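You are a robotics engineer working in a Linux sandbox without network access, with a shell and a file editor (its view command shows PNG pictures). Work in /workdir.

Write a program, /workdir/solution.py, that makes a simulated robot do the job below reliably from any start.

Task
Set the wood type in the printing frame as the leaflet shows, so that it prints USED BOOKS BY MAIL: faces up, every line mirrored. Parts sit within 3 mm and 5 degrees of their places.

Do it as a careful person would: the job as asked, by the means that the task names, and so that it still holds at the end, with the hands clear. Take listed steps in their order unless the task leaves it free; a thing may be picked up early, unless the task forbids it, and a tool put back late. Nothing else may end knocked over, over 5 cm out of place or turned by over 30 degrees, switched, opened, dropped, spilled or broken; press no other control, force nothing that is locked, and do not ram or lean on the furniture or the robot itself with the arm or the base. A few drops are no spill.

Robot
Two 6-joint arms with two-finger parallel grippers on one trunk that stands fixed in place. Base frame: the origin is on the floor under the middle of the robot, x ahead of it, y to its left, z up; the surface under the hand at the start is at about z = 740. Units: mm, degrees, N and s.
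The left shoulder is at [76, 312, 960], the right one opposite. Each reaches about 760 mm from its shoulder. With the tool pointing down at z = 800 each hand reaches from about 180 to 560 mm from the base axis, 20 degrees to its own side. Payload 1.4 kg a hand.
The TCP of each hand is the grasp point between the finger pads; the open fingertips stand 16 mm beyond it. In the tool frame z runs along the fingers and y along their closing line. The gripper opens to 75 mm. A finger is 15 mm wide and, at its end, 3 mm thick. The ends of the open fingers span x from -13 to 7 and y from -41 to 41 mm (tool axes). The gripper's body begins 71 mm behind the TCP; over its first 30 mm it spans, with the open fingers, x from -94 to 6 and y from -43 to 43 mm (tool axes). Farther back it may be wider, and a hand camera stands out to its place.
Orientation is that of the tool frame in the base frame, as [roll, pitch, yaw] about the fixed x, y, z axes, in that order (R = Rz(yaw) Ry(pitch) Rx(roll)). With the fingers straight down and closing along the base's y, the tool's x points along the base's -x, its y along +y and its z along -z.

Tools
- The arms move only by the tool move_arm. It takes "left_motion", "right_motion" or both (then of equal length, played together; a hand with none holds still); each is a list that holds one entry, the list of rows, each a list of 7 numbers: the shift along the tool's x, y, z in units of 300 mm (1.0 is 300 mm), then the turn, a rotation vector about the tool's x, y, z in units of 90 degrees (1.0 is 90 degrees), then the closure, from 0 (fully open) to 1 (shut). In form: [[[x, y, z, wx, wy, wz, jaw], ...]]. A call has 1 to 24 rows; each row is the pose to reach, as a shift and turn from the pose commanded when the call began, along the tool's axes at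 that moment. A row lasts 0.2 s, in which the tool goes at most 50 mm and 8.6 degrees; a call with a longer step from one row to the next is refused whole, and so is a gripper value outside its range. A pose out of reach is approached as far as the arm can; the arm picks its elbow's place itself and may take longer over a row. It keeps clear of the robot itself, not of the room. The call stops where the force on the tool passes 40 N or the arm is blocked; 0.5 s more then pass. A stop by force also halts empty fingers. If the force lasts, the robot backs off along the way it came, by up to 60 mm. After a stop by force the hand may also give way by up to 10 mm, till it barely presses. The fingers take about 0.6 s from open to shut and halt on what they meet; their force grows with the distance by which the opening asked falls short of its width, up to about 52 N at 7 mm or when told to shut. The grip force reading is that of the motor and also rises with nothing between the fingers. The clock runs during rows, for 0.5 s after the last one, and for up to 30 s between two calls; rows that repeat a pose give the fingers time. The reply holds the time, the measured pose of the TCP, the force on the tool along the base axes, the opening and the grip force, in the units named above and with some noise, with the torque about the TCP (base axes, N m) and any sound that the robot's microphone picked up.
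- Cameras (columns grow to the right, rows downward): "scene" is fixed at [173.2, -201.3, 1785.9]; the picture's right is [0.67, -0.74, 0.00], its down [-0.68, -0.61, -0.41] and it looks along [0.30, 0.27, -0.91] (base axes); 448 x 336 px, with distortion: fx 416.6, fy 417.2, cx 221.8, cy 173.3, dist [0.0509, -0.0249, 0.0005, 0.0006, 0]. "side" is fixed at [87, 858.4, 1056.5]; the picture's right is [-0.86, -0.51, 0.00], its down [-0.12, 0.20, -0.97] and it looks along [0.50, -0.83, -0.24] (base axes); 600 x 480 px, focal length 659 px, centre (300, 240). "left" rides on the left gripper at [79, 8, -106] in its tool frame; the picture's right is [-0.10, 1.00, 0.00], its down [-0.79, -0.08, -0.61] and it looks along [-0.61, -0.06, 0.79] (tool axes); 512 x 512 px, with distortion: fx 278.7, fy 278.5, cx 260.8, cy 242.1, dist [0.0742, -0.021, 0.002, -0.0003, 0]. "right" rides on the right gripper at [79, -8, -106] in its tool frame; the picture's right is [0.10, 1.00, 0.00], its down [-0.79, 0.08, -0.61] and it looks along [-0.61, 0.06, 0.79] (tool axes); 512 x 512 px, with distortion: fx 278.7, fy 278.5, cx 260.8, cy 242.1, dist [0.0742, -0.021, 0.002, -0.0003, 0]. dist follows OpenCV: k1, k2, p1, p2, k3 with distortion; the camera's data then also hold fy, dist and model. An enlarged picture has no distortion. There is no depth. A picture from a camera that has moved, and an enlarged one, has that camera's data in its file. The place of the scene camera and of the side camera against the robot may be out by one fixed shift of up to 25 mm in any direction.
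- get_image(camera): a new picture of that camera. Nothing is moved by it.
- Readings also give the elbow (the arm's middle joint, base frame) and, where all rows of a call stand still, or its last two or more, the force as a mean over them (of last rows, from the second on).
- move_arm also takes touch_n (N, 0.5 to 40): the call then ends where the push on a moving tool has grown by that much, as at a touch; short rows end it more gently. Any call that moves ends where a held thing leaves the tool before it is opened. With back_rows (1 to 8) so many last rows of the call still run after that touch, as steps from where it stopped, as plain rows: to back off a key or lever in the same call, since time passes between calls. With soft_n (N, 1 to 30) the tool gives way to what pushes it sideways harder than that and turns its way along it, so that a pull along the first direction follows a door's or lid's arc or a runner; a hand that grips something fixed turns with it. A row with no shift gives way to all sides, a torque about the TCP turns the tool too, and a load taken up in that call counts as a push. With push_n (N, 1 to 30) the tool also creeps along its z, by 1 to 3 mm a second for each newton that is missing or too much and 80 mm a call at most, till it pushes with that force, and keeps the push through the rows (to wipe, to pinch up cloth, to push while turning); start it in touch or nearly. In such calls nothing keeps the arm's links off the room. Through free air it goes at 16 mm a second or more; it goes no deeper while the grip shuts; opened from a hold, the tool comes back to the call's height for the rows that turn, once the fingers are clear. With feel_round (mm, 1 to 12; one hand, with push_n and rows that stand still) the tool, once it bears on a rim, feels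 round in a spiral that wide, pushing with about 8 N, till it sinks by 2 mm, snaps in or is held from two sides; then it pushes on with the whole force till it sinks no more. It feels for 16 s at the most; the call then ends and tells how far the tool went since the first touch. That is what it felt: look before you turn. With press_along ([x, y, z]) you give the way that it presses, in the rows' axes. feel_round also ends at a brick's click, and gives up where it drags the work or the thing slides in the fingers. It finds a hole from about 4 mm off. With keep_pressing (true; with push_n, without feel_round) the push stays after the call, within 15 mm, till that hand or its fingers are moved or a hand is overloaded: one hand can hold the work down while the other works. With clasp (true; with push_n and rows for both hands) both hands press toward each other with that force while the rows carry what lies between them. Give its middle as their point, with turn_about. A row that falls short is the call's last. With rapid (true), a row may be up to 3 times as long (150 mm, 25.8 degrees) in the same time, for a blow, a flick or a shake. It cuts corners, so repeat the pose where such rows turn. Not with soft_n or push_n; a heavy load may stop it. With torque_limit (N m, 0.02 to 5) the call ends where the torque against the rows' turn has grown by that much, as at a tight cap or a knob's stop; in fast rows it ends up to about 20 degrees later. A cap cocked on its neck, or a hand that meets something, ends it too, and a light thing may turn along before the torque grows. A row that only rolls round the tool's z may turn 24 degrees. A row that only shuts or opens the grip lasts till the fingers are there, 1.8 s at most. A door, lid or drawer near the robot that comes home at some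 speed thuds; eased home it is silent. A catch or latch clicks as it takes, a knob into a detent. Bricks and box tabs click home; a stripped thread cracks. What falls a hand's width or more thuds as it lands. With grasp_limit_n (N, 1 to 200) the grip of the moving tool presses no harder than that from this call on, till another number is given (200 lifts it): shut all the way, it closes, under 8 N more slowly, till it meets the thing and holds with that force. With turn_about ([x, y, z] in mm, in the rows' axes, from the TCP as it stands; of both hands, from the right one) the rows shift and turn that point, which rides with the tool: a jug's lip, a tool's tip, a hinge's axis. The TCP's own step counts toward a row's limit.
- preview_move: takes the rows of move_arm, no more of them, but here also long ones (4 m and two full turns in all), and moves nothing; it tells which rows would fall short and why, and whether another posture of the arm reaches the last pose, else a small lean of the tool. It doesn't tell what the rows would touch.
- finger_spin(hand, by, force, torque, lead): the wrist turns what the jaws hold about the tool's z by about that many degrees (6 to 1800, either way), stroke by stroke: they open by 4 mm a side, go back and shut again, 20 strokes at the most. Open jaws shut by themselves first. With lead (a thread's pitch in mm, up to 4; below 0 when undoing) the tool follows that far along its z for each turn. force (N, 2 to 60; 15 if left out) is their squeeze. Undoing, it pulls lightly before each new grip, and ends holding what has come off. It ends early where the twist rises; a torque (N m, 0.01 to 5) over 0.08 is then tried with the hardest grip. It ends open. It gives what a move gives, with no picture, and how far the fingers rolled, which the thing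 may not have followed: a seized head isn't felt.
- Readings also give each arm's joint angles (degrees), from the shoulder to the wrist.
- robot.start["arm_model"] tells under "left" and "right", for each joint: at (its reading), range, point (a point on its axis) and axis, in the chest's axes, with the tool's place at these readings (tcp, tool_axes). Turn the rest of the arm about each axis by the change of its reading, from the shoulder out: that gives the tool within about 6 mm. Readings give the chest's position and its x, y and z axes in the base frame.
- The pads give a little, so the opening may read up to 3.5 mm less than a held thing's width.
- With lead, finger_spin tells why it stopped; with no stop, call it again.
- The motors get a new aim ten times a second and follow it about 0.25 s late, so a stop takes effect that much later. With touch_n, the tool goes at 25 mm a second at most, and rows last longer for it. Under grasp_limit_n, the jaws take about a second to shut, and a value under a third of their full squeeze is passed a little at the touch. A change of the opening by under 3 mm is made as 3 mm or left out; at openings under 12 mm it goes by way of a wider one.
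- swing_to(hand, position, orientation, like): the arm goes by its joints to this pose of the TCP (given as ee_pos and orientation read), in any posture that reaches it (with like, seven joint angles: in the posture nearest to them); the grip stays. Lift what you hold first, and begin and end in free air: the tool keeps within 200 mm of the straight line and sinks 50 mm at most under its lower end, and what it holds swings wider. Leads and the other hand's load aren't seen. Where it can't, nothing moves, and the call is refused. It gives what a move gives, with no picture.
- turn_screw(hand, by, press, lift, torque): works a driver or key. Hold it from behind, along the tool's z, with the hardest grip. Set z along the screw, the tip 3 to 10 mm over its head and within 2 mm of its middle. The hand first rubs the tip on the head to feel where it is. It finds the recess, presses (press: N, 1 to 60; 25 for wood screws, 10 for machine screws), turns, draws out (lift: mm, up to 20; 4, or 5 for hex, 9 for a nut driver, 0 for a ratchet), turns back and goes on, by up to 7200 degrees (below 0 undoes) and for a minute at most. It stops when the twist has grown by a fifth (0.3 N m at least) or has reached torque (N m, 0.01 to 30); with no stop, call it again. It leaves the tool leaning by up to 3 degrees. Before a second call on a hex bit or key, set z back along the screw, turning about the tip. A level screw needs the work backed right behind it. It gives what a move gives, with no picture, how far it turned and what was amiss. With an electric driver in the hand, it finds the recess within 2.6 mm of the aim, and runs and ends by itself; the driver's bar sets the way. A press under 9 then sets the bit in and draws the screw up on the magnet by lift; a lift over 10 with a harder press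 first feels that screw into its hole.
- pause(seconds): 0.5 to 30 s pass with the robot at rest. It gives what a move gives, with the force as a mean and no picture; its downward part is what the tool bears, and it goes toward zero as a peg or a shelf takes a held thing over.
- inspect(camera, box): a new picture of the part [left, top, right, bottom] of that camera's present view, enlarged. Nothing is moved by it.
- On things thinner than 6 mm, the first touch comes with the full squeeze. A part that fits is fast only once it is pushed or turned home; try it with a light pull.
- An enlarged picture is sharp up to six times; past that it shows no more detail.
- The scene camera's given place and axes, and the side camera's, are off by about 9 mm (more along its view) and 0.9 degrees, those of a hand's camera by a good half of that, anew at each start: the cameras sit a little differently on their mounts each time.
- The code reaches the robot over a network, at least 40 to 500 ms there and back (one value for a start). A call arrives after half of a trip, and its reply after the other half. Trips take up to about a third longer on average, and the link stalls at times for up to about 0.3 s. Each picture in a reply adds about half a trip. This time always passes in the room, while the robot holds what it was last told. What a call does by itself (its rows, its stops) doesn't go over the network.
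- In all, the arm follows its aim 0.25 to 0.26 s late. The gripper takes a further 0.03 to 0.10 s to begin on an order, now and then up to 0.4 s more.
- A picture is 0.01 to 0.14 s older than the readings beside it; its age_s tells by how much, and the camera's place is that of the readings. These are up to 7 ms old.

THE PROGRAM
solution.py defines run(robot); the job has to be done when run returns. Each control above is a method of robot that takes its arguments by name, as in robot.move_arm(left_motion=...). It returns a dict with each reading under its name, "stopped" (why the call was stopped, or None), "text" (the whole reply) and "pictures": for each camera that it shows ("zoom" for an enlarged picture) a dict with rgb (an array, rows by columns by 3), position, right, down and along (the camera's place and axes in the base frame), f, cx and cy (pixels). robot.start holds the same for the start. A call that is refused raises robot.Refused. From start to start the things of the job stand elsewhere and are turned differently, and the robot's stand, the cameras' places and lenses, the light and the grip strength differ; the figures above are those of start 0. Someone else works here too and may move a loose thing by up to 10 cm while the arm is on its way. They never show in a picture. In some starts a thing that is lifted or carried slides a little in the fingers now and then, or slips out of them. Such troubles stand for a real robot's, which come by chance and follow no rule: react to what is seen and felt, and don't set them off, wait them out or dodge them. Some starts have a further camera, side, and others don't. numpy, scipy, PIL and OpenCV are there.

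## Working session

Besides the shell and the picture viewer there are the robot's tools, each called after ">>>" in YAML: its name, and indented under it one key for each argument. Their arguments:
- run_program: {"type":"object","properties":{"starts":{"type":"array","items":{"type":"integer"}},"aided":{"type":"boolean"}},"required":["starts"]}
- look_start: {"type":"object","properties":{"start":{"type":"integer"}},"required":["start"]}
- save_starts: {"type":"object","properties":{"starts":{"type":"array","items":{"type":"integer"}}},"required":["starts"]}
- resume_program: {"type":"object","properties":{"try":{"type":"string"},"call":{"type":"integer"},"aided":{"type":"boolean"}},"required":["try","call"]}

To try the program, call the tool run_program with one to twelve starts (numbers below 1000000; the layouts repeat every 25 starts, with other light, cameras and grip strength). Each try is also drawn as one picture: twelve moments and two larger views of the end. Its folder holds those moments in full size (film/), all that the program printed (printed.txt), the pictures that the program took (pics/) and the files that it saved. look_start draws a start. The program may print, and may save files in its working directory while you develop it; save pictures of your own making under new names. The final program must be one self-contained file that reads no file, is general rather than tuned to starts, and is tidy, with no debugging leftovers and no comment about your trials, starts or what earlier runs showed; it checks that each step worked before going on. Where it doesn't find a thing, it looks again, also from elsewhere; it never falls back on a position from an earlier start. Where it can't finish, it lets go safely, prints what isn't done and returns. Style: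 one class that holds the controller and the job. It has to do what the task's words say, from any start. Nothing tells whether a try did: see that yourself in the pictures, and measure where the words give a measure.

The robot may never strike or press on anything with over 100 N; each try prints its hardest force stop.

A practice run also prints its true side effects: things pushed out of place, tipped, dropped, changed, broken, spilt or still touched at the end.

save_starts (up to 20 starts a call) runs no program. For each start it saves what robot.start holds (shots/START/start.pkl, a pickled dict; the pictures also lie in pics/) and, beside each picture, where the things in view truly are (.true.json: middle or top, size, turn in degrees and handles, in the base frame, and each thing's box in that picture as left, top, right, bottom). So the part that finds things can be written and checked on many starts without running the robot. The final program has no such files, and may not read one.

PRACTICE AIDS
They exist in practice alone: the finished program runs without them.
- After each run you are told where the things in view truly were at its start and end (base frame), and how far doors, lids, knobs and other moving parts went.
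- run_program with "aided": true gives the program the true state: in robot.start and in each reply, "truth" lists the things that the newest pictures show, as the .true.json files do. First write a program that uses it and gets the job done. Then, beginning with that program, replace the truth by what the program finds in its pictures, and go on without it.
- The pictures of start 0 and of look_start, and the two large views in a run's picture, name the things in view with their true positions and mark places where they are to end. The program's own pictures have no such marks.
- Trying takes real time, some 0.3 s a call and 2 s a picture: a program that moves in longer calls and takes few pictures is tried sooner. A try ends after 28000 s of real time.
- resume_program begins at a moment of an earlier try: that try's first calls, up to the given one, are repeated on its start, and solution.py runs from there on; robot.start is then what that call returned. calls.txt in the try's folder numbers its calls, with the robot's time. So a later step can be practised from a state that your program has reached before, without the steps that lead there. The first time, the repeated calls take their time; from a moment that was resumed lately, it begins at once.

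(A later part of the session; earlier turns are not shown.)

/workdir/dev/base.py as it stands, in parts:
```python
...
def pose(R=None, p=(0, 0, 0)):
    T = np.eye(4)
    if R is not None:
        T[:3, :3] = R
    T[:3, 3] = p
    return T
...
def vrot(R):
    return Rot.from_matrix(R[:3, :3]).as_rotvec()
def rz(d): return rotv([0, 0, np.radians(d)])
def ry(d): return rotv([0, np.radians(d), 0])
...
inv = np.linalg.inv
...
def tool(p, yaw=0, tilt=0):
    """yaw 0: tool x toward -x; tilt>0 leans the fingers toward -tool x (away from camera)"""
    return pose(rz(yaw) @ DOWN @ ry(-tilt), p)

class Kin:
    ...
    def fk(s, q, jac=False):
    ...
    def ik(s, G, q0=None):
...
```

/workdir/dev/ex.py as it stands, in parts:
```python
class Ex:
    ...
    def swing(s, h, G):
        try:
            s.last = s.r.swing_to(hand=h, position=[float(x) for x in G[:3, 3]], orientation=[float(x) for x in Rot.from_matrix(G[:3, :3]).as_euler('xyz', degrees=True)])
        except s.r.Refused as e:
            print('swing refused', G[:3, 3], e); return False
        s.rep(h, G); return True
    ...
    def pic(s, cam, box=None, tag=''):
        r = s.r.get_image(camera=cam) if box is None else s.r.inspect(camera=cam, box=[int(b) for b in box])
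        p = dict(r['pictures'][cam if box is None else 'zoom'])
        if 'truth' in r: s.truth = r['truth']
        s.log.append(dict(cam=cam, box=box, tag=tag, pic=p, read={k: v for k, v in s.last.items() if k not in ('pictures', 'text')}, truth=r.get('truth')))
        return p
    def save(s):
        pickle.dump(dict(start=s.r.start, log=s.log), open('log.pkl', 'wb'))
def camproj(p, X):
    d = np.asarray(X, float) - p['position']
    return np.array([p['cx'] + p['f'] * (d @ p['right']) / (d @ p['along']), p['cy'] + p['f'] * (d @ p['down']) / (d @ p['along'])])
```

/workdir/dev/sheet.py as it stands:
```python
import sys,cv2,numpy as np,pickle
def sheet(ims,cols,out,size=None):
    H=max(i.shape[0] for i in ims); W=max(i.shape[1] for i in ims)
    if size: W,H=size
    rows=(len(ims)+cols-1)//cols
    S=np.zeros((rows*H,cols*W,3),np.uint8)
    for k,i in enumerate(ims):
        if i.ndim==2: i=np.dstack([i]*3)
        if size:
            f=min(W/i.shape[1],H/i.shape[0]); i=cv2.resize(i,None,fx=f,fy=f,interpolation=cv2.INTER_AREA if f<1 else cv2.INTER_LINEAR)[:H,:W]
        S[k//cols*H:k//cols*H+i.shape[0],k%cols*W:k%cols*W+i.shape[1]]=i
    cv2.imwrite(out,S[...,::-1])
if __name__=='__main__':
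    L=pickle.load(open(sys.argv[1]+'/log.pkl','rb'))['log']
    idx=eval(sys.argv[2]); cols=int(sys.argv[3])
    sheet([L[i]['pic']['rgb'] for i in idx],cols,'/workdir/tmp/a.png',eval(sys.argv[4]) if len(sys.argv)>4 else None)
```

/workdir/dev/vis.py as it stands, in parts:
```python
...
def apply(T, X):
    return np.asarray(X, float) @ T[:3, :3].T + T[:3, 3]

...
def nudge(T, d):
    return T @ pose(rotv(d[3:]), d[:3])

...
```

View /workdir/tmp/a.png

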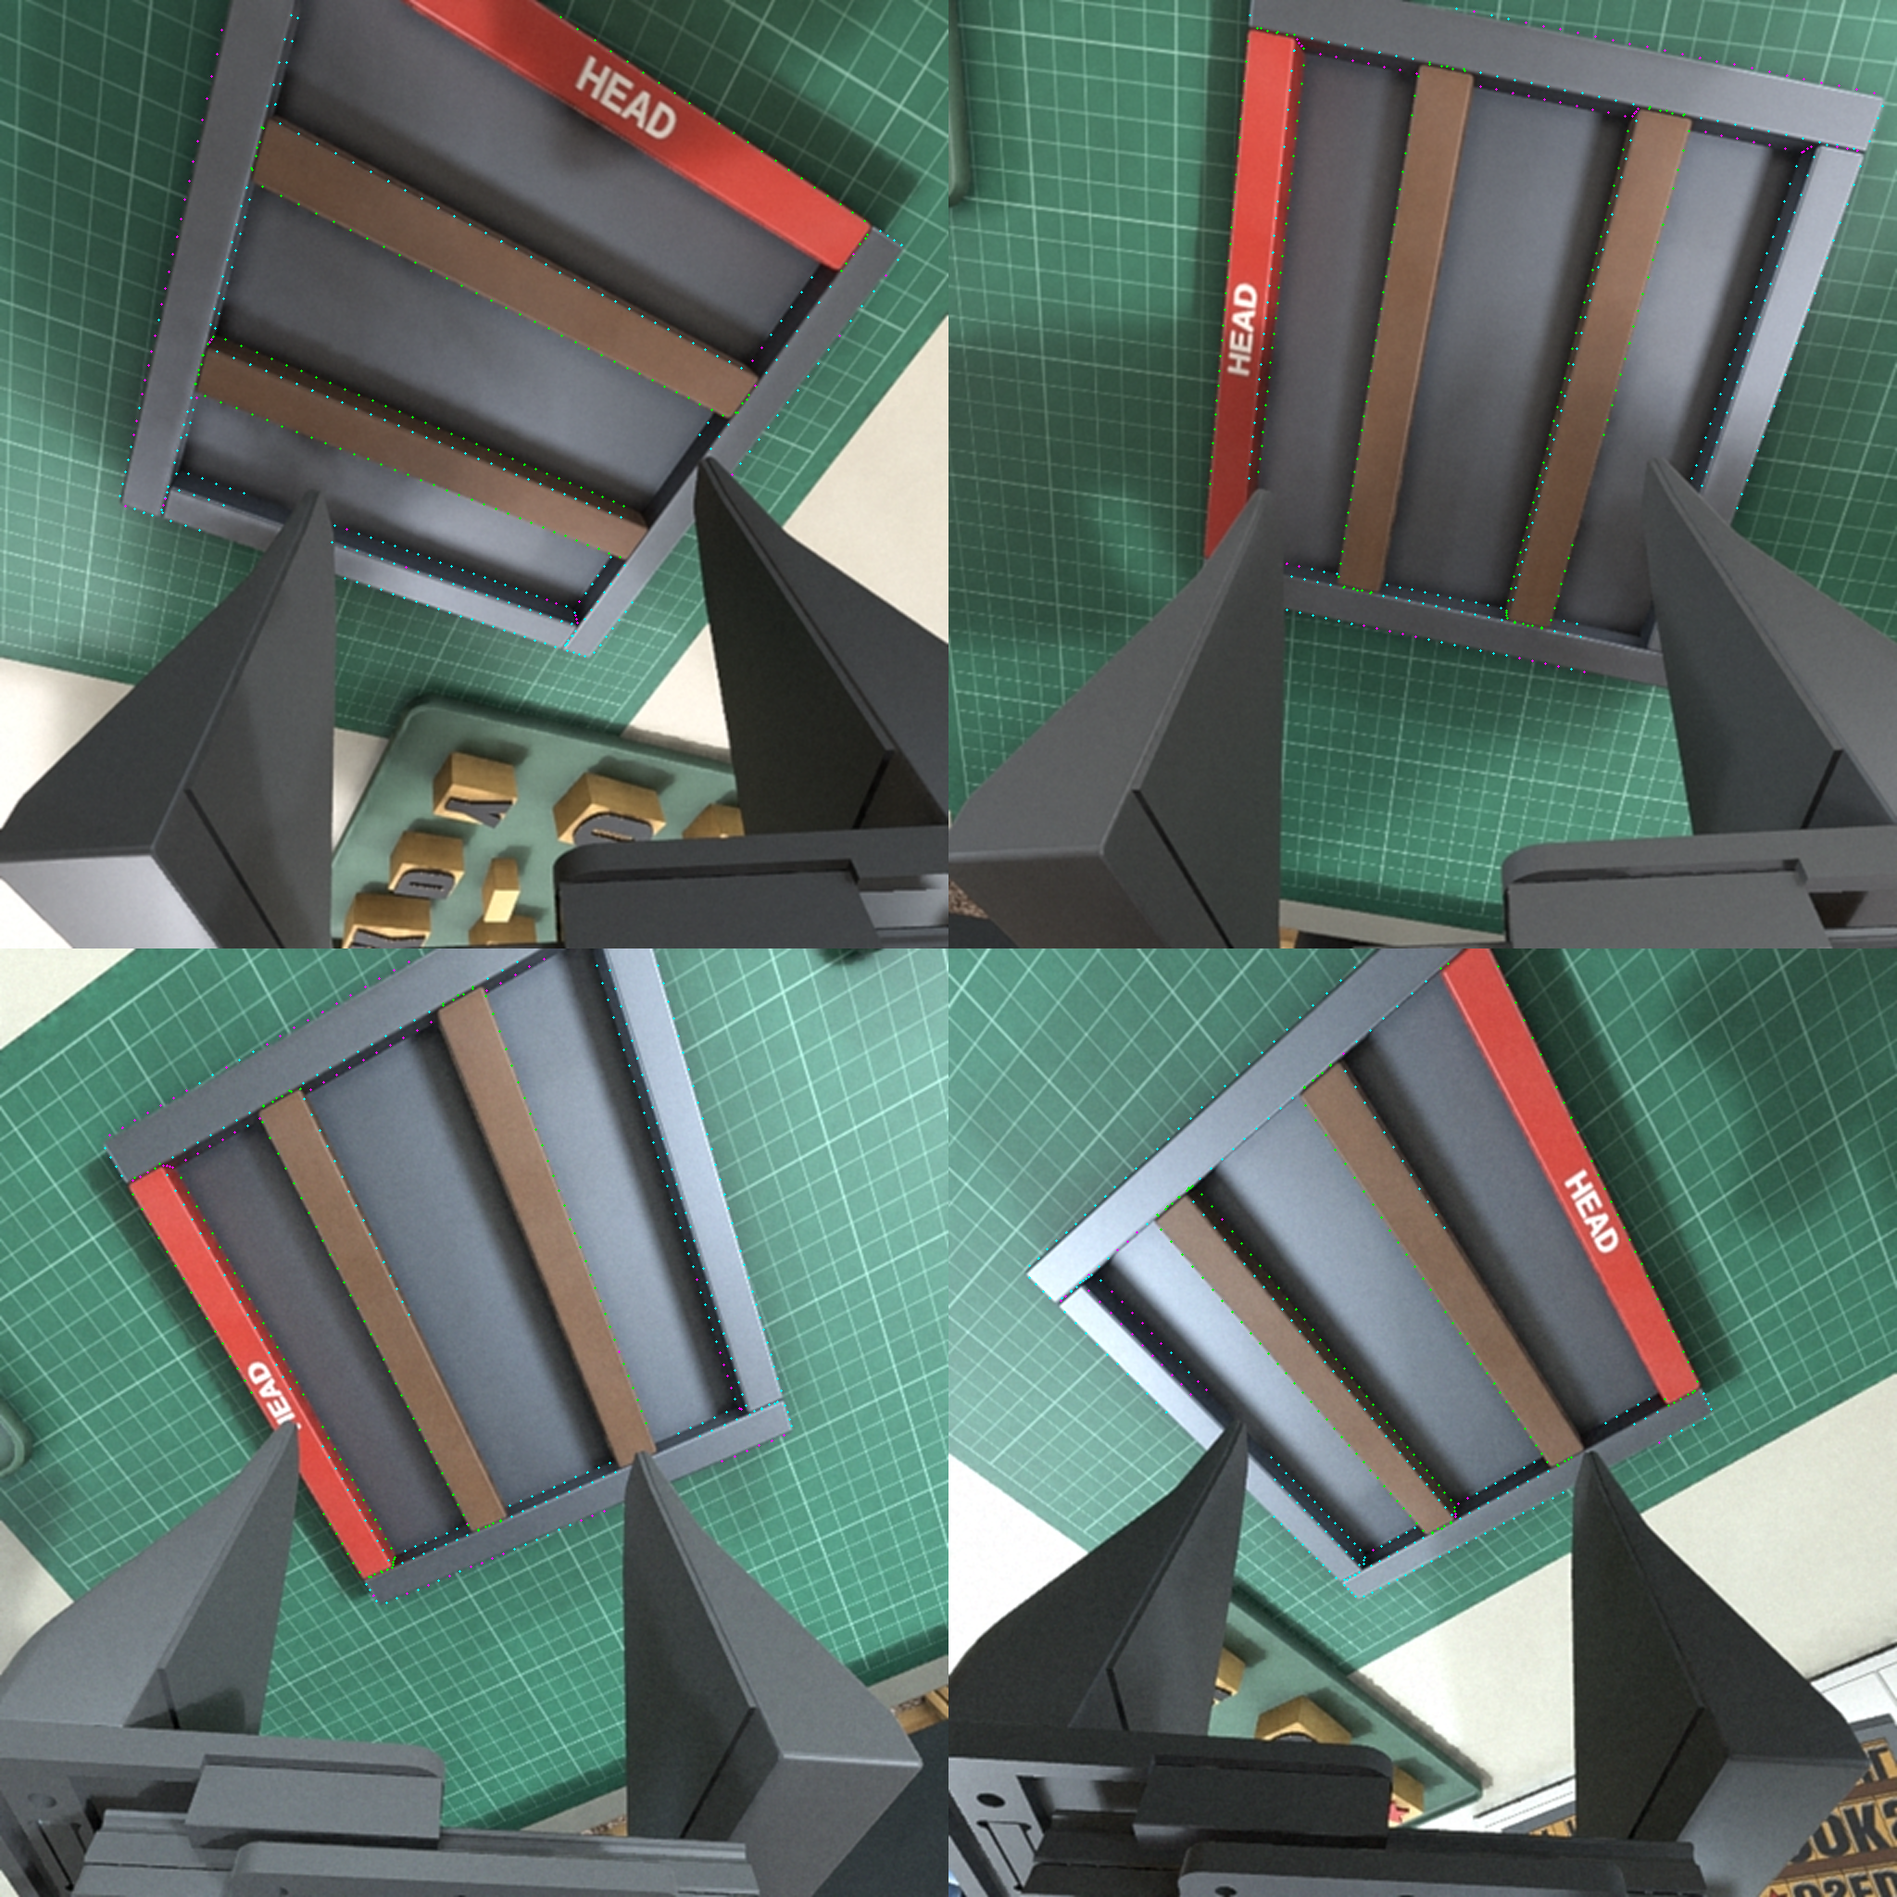

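```bash
cd /workdir; cat > dev/t_kin.py <<'E'
exec(open('/workdir/dev/t_frame.py').read().split("if __name__")[0])
from scipy.optimize import least_squares
obs=pickle.load(open('/workdir/tmp/obs.pkl','rb'))
S=pickle.load(open('/workdir/shots/0/start.pkl','rb'))
for h in ('left','right'):
    K=Kin(S['arm_model'][h]); O=[o for o in obs if o['h']==h]
    for o in O:
        o['q']=np.radians(np.array(o['q'])[[0,1,3,4,5,6]])
        o['M']=inv(o['cam'])@o['T']
        o['X']=inv(o['tcp'])@o['cam']
        T,J,A,P=K.fk(o['q'],True); o['fk']=T
        # gravity torque of a unit mass at the hand and at the forearm
        com=apply(T,[-40,0,-110]); o['g']=np.cross(com-P,[0,0,-1.])[range(6)]; o['g']=(o['g']*A).sum(1)/1000
    print(h,'fk vs read',np.array([(inv(o['fk'])@o['tcp'])[:3,3] for o in O]).std(0),np.array([(inv(o['fk'])@o['tcp'])[:3,3] for o in O]).mean(0))
    print(' X',np.array([o['X'][:3,3] for o in O]).std(0),np.array([o['X'][:3,3] for o in O]).mean(0))
    for mode in ('cam','off','off+g','off+g+scale'):
        def res(p,show=False):
            r=[]
            F=pose(rz(p[2]),[p[0],p[1],740+p[3]])
            for o in O:
                dq=np.zeros(6)
                if 'off' in mode: dq+=np.radians(p[10:16])
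                if '+g' in mode: dq+=np.radians(p[16:22])*o['g']
                if 'scale' in mode: dq+=np.radians(p[22:28])*(o['q']-np.radians([0,50,70,50,90,0]))
                T=K.fk(o['q']+dq)@inv(o['fk'])@o['cam']
                T=nudge(T,np.r_[p[4:7],np.radians(p[7:10])])
                E=inv(F)@T@o['M']
                r.append(np.r_[E[:3,3],np.degrees(vrot(E))])
            r=np.array(r)
            if show: return r
            return np.r_[(r/[.3,.3,.3,.1,.1,.1]).ravel(),(p[:4]-[394,15,-4,0])/[.5,.5,.5,5],p[4:7]/5,p[7:10]/1,p[10:16]/3,p[16:22]/20,p[22:28]/2]
        p=least_squares(res,np.r_[394,15,-4,np.zeros(25)]).x
        r=res(p,True)
        print(mode,'rms',r.std(0),'\n   F',p[:4],'cam',p[4:10],'\n   off',p[10:16],'g',p[16:22],'sc',p[22:28])
    print(np.c_[np.degrees([o['q'] for o in O]),r])
E
python3 dev/t_kin.py
```

```text
left fk vs read [0.23 0.22 0.21] [-0.03 -0.01  0.03]
 X [0.24 0.32 0.16] [  79.3     7.74 -105.95]
cam rms [3.47 2.38 5.13 1.15 1.47 0.41] 
   F [386.49  11.57  -4.33   0.58] cam [-3.6  -1.03  5.44 -1.08 -1.27  4.33] 
   off [0. 0. 0. 0. 0. 0.] g [0. 0. 0. 0. 0. 0.] sc [0. 0. 0. 0. 0. 0.]
off rms [0.99 0.58 0.62 0.16 0.38 0.16] 
   F [392.71  16.09  -3.9    5.1 ] cam [-5.72  4.15  5.52 -0.29 -0.3   0.13] 
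   off [ 1.82 -0.44  0.19 -0.04  4.36 -1.76] g [0. 0. 0. 0. 0. 0.] sc [0. 0. 0. 0. 0. 0.]
off+g rms [1.03 0.5  0.62 0.16 0.32 0.15] 
   F [394.17  14.85  -3.91   0.87] cam [-5.59  2.54  7.69 -0.3  -0.33  0.2 ] 
   off [ 1.84  0.55 -1.02 -0.03  4.35 -1.68] g [ 0.   -1.09  2.71  5.93  1.44 -0.32] sc [0. 0. 0. 0. 0. 0.]
off+g+scale rms [0.89 0.55 0.62 0.17 0.31 0.14] 
   F [393.84  15.12  -3.87   2.58] cam [-5.53  3.41  6.71 -0.31 -0.34  0.22] 
   off [ 1.97 -1.64  1.45  0.01  4.36 -1.64] g [-0.    3.14 -6.4  13.22 -1.95 -0.45] sc [-0.2  -1.55 -0.68 -0.3  -0.23  0.07]
[[  39.2    43.     57.5    79.9    89.9    -2.9     0.02   -0.17   -0.32   -0.02    0.17   -0.18]
 [  42.9    44.5    68.6    68.9   104.9    97.1     0.26   -0.85    0.44   -0.04   -0.16   -0.08]
 [  41.9    47.9    62.6    69.5    90.    -16.3     0.43    0.37    0.01   -0.09    0.14    0.01]
 [  38.     44.6    58.2    77.3    89.9    82.4     0.79    1.1    -0.12   -0.11    0.14    0.23]
 [  43.8    33.5    90.6    42.5    96.5    25.1     0.28    0.03   -0.15   -0.09    0.29    0.04]
 [  49.9    49.5    48.7    87.3   103.8   112.5     0.03    1.02    0.28    0.11   -0.04    0.06]
 [  40.6    40.     63.9    76.1    90.     87.1     0.14   -0.52   -0.29   -0.07    0.2     0.04]
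 [  36.5    41.3    68.7    70.     90.1    36.4     0.75   -0.13   -0.67   -0.27    0.11   -0.07]
 [  51.5    38.1    75.1    67.3   104.9   -87.2     0.64    0.43    0.19    0.02    0.07   -0.01]
 [  30.9    31.7    79.2    62.6    76.6   -64.6    -0.03    0.38   -0.87   -0.16   -0.59    0.36]
 [  44.7    17.6    99.7    48.9    96.2    23.5    -3.33   -0.83    0.68    0.42   -1.      0.07]
 [  27.9    42.7    67.7    75.     76.2    68.3    -0.62    0.35   -0.9    -0.05    0.36   -0.07]
 [  39.5    35.2    71.7    73.     90.     44.2     1.28    0.54   -0.49   -0.26    0.29    0.07]
 [  61.6    30.2   101.4    46.1   114.9   -95.      0.01   -0.42    0.99   -0.2     0.19    0.12]
 [  42.3    53.2    56.4    70.7    90.    -44.5    -0.39   -0.96    0.33   -0.36    0.28   -0.25]
 [  58.8    52.2    59.6    74.4   114.1   -75.2    -0.12   -0.18    1.66   -0.25    0.04    0.02]
 [  34.5    44.7    70.5    64.8    90.1    56.4     0.37   -0.42    0.11   -0.26    0.03   -0.04]
 [  20.8    53.5    62.8    74.4    67.4    64.4    -1.04    0.07   -0.46   -0.08    0.06   -0.24]
 [  52.5    26.9   101.4    46.2   103.8  -112.5     0.12   -0.19    0.33    0.14    0.11   -0.06]
 [  21.8    39.9    93.5    44.3    65.3    95.2     0.01    0.18   -0.8     0.02    0.22   -0.07]
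 [  40.5    32.5    88.5    43.9    89.4    -2.5     0.32    0.24    0.07   -0.16    0.37    0.07]]
right fk vs read [0.26 0.25 0.23] [-0.1   0.06 -0.15]
 X [0.54 0.51 0.24] [  79.58   -8.13 -106.08]
cam rms [0.77 0.77 1.33 0.26 0.17 0.13] 
   F [395.79  13.21  -3.15   6.12] cam [  2.37   6.14 -12.2    0.2   -0.09   0.18] 
   off [0. 0. 0. 0. 0. 0.] g [0. 0. 0. 0. 0. 0.] sc [0. 0. 0. 0. 0. 0.]
off rms [0.76 0.61 0.78 0.18 0.13 0.12] 
   F [396.19  16.85  -2.79   2.42] cam [  1.84   5.82 -11.     0.4    0.18  -0.49] 
   off [ 0.05  0.2   0.17 -0.75 -0.4   0.39] g [0. 0. 0. 0. 0. 0.] sc [0. 0. 0. 0. 0. 0.]
off+g rms [0.72 0.61 0.66 0.16 0.15 0.12] 
   F [395.08  15.84  -2.95   1.09] cam [ 1.75  4.35 -8.78  0.46  0.16 -0.45] 
   off [ 0.07 -1.75 -0.31 -0.89 -0.37  0.53] g [-0.    3.11  4.66 -0.75 12.57 -0.27] sc [0. 0. 0. 0. 0. 0.]
off+g+scale rms [0.75 0.59 0.54 0.16 0.14 0.12] 
   F [394.48  15.27  -2.9    3.41] cam [ 1.71  4.79 -9.37  0.4   0.18 -0.44] 
   off [ 0.02 -3.46  1.42 -0.59 -0.35  0.5 ] g [ 0.    6.13 -1.74  2.26  2.02 -0.24] sc [ 0.09 -1.19 -0.72 -0.62 -0.48 -0.02]
[[  42.5    41.3    61.5    77.3    89.9    22.      1.28   -0.76    0.09    0.19    0.11   -0.04]
 [  44.8    57.1    36.3    86.7    89.9   -23.1    -0.04    0.55    0.08    0.24    0.04    0.16]
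 [  40.8    25.7    92.6    46.8    89.6    -1.7     0.08    0.57   -0.22    0.18   -0.07   -0.07]
 [  41.     63.5    34.8    81.8    89.9    33.6    -0.89    0.41    0.17   -0.2     0.33    0.18]
 [  42.9    52.4    41.8    85.8    90.    -10.2    -0.62    0.49   -0.26    0.14    0.24    0.2 ]
 [  57.3    43.3    70.1    66.6   104.9   -89.2     1.      0.31    1.61    0.1    -0.05   -0.13]
 [  41.4    35.8    88.6    42.2    83.2   -26.7    -1.14    0.92   -0.43    0.22   -0.05   -0.05]
 [  57.1    42.1    64.     72.8   104.8   -94.6     1.13   -0.08    0.48   -0.07   -0.     -0.15]
 [  25.2    35.4    99.4    41.3    65.4    99.1     0.24   -0.43   -0.66   -0.32   -0.06    0.06]
 [  54.3    52.     45.9    85.6   104.7   -77.5     0.08   -0.43    0.97   -0.02    0.14    0.06]
 [  46.7    43.1    78.2    46.2    98.7    34.3    -0.91    0.09    0.3    -0.07    0.2    -0.02]
 [  42.6    55.2    45.6    79.2    89.9    38.8    -0.33    0.01   -0.28   -0.03    0.39    0.11]
 [  41.8    45.9    60.3    73.9    89.9    90.1     1.21   -0.74   -0.25   -0.      0.03   -0.18]
 [  48.3    50.     62.9    67.     90.1   -45.1    -0.82    1.2     0.23    0.38   -0.11    0.09]
 [  44.     34.1    85.4    48.4    99.2    36.7    -0.49    0.25   -0.15   -0.      0.14   -0.02]
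 [  35.4    50.2    66.8    63.     89.9    87.6    -0.9    -0.02   -0.54   -0.1     0.06    0.08]
 [  43.6    59.1    41.     79.7    90.      7.1     0.29   -0.31   -0.08   -0.01    0.17    0.03]
 [  43.8    37.8    85.     43.9    82.7   -27.3     0.25   -0.46   -0.1     0.24    0.09   -0.2 ]
 [  33.6    34.3    73.4    66.     76.1   -64.7     0.83   -1.19   -0.91    0.08   -0.14   -0.19]
 [  40.7    48.3    56.6    75.3    90.     83.6     0.04   -0.21   -0.34    0.04    0.04    0.07]
 [  39.9    54.2    58.8    66.7    89.9    55.8     0.66   -0.7    -0.14    0.03    0.1    -0.08]
 [  41.3    52.2    55.6    76.8    75.7  -107.3    -0.79    0.62    0.45    0.2    -0.06    0.14]]
```

```bash
cd /workdir; cat > dev/e4.py <<'E'
def camT(p):
    return pose(np.array([p['right'], p['down'], p['along']]).T, p['position'])
def run(robot):
    e = Ex(robot)
    rng = np.random.default_rng(0)
    CAM = {h: inv(e.T(h)) @ camT(robot.get_image(camera=h)['pictures'][h]) for h in ('left','right')}
    def ok(h,G):
        q = e.kin[h].ik(G)
        return q is not None and abs(q[5])<np.radians(110) and q[2]>np.radians(15) and abs(q[3])<np.radians(85) and G[2,3]>810
    for h,sg in (('left',1),('right',-1)):
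        y0 = 320 if h=='left' else -260
        for yaw0 in (-90,90):
          for x in (475,555,635):
            for y in (y0-72,y0,y0+72):
                    best=None
                    for k in range(400):
                        G=tool([0,0,0],yaw0+rng.uniform(-25,25)); G[:3,:3]=ry(-rng.uniform(0,25))@G[:3,:3]@ry(rng.uniform(0,25))
                        C=G@CAM[h]; zen=rng.uniform(0,30); dist=rng.uniform(190,260)
                        cp=np.array([x-dist*np.sin(np.radians(zen)),y,767+dist*np.cos(np.radians(zen))])
                        G[:3,3]=cp-C[:3,3]; c=(inv(G@CAM[h])@[x,y,767,1])[:3]; u=c[:2]/c[2]
                        if abs(u[0])>.55 or not -.62<u[1]<-.25: continue
                        if best is not None and zen+dist/10>best[0]: continue
                        if ok(h,G): best=(zen+dist/10,G,zen)
                    if best is None: print('no view',x,y); continue
                    G=best[1]; print('zen',x,y,best[2])
                    if not e.swing(h,G): continue
                    p=e.pic(h,[20,0,500,480],f'tray {x} {y}')
                    u=camproj(p,[x,y,760]); 
                    im=p['rgb'].astype(float); m=((im[...,0]-im[...,2])>0.3*im[...,0])&(im[...,0]>im[...,1])&(im[...,0]>50)
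                    m=cv2.morphologyEx(m.astype(np.uint8),cv2.MORPH_CLOSE,np.ones((13,13)))
                    nn,lab,st,ce=cv2.connectedComponentsWithStats(m)
                    c=[st[i,:2]+st[i,2:4]/2 for i in range(1,nn) if st[i,4]>200]
                    if c: u=min(c,key=lambda c:np.linalg.norm(c-u))
                    u=(u-[p['cx'],p['cy']])/p['f']; u=u*(1+.0742*(u@u)-.021*(u@u)**2)*278.7+[260.8,242.1]
                    e.pic(h,[u[0]-52,max(0,u[1]-52),u[0]+52,max(0,u[1]-52)+104],f'block {x} {y}')
        e.swing(h, tool([260, sg*450, 950], 0))
    sd=robot.start['pictures']['side'] if 'side' in robot.start['pictures'] else robot.get_image(camera='side')['pictures']['side']
    u=camproj(sd,[394,15,750]); e.pic('side',[u[0]-110,u[1]-80,u[0]+110,u[1]+80],'side')
    e.save()
E
cat dev/base.py dev/ex.py dev/e4.py > solution.py
```

```text
(no output)
```

>>> resume_program:
  try: "runs/006_start0"
  call: 41

```text
start 0: the program ran to its end; ended at 110 s after 114 calls; force stops 0; side effects: none; picture: runs/008_start0/film.png
truly, at the start (base frame, mm): printing frame middle [530.0, 22.0, 749.0], turned 3.0 degrees; star block middle [635.0, 320.0, 756.0], turned -89.0 degrees; letter u block middle [555.0, 320.0, 756.0], turned -91.0 degrees; letter s block middle [475.0, 248.0, 756.0], turned -90.0 degrees; letter e block middle [555.0, 392.0, 756.0], turned -88.0 degrees; letter d block middle [475.0, -260.0, 756.0], turned -89.0 degrees; star block middle [635.0, -188.0, 756.0], turned -89.0 degrees; large letter b block middle [475.0, 392.0, 756.0], turned -87.0 degrees; large letter o block middle [555.0, -188.0, 756.0], turned -94.0 degrees; large letter o block middle [555.0, 248.0, 756.0], turned -95.0 degrees; large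 letter k block middle [475.0, -332.0, 756.0], turned -86.0 degrees; large letter s block middle [635.0, 392.0, 756.0], turned -89.0 degrees; letter b block middle [475.0, 320.0, 756.0], turned -87.0 degrees; letter y block middle [475.0, -188.0, 756.0], turned -92.0 degrees; blank block middle [528.0, -275.0, 754.0], turned 12.0 degrees; letter m block middle [635.0, 248.0, 756.0], turned -93.0 degrees
truly, at the end (base frame, mm): printing frame middle [394.0, 15.0, 749.0], turned -4.0 degrees; star block middle [635.0, 320.0, 756.0], turned -89.0 degrees; letter u block middle [555.0, 320.0, 756.0], turned -91.0 degrees; letter s block middle [475.0, 248.0, 756.0], turned -90.0 degrees; letter e block middle [555.0, 392.0, 756.0], turned -88.0 degrees; letter d block middle [475.0, -260.0, 756.0], turned -89.0 degrees; star block middle [635.0, -188.0, 756.0], turned -89.0 degrees; large letter b block middle [475.0, 392.0, 756.0], turned -87.0 degrees; large letter o block middle [555.0, -188.0, 756.0], turned -94.0 degrees; large letter o block middle [555.0, 248.0, 756.0], turned -95.0 degrees; large letter k block middle [475.0, -332.0, 756.0], turned -86.0 degrees; large letter s block middle [635.0, 392.0, 756.0], turned -89.0 degrees; letter b block middle [475.0, 320.0, 756.0], turned -87.0 degrees; letter y block middle [475.0, -188.0, 756.0], turned -92.0 degrees; blank block middle [528.0, -275.0, 754.0], turned 12.0 degrees; letter m block middle [635.0, 248.0, 756.0], turned -93.0 degrees
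295.5  836.7] err [0.2 0.2 0.2] [ 0.2  0.2 -0.1] F [3.3, -0.8, -1.0] w 75.0 0.0 None t 80.1
zen 475 -188 0.3668652640310477
go right [ 501.1 -215.9  848.3] err [-0.8 -1.  -1.5] [-0.   0.2  0.1] F [1.3, -0.3, -0.5] w 75.0 0.1 None t 81.6
zen 555 -332 1.2251104814492875
go right [ 551.  -397.6  845.7] err [1.2 1.3 0.5] [ 0.1 -0.3  0.4] F [-2.7, 1.5, -0.1] w 75.0 0.1 None t 83.0
zen 555 -260 0.9907806250366924
go right [ 555.7 -301.5  832.8] err [-0.2 -0.5 -0.7] [-0.3 -0.   0. ] F [1.9, -0.3, -1.1] w 75.0 0.0 None t 84.8
zen 555 -188 0.7143355008451935
go right [ 575.1 -235.7  848. ] err [0.5 0.2 0.7] [-0.   0.1 -0.2] F [-3.5, 0.3, 0.0] w 75.0 0.1 None t 86.4
zen 635 -332 2.4302340676170875
go right [ 645.9 -378.3  842.9] err [-0.1 -0.   0.8] [-0.2 -0.1  0.4] F [0.6, -0.7, -0.1] w 75.0 0.0 None t 88.5
zen 635 -260 0.7961644133040302
go right [ 668.7 -319.8  862.9] err [-0.2 -0.5 -0.8] [0.1 0.1 0.2] F [2.6, -1.6, -0.1] w 75.0 0.1 None t 90.1
zen 635 -188 3.3346235703074925
go right [ 665.1 -250.7  852. ] err [ 0.4 -0.1  0.6] [ 0.2  0.1 -0.3] F [-3.7, 0.7, 0.0] w 75.0 0.0 None t 91.9
zen 475 -332 0.26415958026405395
go right [ 480.6 -287.8  838.2] err [-0.1 -0.1 -0.3] [-0.   0.1 -0.2] F [-1.7, 0.4, -0.1] w 75.0 0.0 None t 94.2
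zen 475 -260 0.6225017254553533
go right [ 494.  -214.4  836.2] err [ 0.3 -0.8  0.6] [-0.1 -0.2  0. ] F [-0.1, 0.3, 0.7] w 75.0 0.0 None t 95.7
zen 475 -188 0.20549129468885208
go right [ 507.2 -116.1  851.4] err [ 0.3 -0.6 -0.2] [ 0.  -0.2 -0.3] F [1.8, 1.3, -0.5] w 75.0 0.0 None t 97.2
zen 555 -332 0.2864503605140234
go right [ 550.5 -295.8  831.4] err [0.7 1.6 1.3] [ 0.2 -0.7  0.1] F [0.3, 0.2, 0.5] w 75.0 0.2 None t 98.8
zen 555 -260 0.5962234390334631
go right [ 576.  -196.8  854. ] err [-0.  -0.4  0.1] [-0. -0.  0.] F [-2.6, -2.0, -1.0] w 75.0 0.0 None t 100.5
zen 555 -188 0.3062749266877052
go right [ 575.4 -130.   843.2] err [-0.3 -0.4 -1. ] [ 0.1  0.3 -0.2] F [1.0, 0.6, 0.0] w 75.0 0.0 None t 102.0
zen 635 -332 2.438612285188958
go right [ 621.9 -279.   846.1] err [0.1 0.1 1.2] [-0.  -0.4 -0.1] F [-2.8, -0.8, 0.3] w 75.0 0.0 None t 103.8
zen 635 -260 2.4196455302267728
go right [ 613.8 -195.1  850.4] err [-0.2 -0.9  1.4] [-0.1 -0.3  0.1] F [-2.1, 0.5, -0.1] w 75.0 0.0 None t 105.5
zen 635 -188 4.588819944008194
go right [ 625.5 -130.4  845.2] err [-0.6 -0.3  1.2] [-0.1  0.3  0.3] F [0.3, 0.0, 0.1] w 75.0 0.0 None t 107.5
go right [ 260. -450.  950.] err [ 0.7 -1.6  0.1] [-0.3  0.1  0. ] F [1.6, -0.5, 0.6] w 75.0 0.0 None t 109.7
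```

```bash
cd /workdir; d=$(ls -d runs/* | tail -1); grep -v '^go' $d/printed.txt | tr '\n' ';'; python3 - <<'E'
import pickle,sys
sys.path.insert(0,'dev')
from sheet import sheet
L=pickle.load(open('runs/008_start0/log.pkl','rb'))['log']
B=[l['pic']['rgb'] for l in L if l['tag'].startswith('block')]+[L[-1]['pic']['rgb']]
sheet(B,9,'tmp/a.png',(200,200))
E
```

```text
zen 475 248 0.9159621475066659;zen 475 320 0.011342546464512271;zen 475 392 0.11267205804071923;zen 555 248 0.6970542598797957;zen 555 320 1.2405925071676926;zen 555 392 0.07196396853007436;zen 635 248 1.294893383471768;zen 635 320 1.7102412358803998;zen 635 392 1.356847201841831;zen 475 248 0.08618549720212254;zen 475 320 0.016706818110325816;zen 475 392 0.38034226231182355;zen 555 248 0.34311988407876637;zen 555 320 0.9038533463382492;zen 555 392 0.30023006323409707;zen 635 248 0.295300754408202;zen 635 320 3.031912531221972;zen 635 392 9.855026091070402;zen 475 -332 0.02930176939172191;zen 475 -260 1.0820277084983498;zen 475 -188 0.3668652640310477;zen 555 -332 1.2251104814492875;zen 555 -260 0.9907806250366924;zen 555 -188 0.7143355008451935;zen 635 -332 2.4302340676170875;zen 635 -260 0.7961644133040302;zen 635 -188 3.3346235703074925;zen 475 -332 0.26415958026405395;zen 475 -260 0.6225017254553533;zen 475 -188 0.20549129468885208;zen 555 -332 0.2864503605140234;zen 555 -260 0.5962234390334631;zen 555 -188 0.3062749266877052;zen 635 -332 2.438612285188958;zen 635 -260 2.4196455302267728;zen 635 -188 4.588819944008194;
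```

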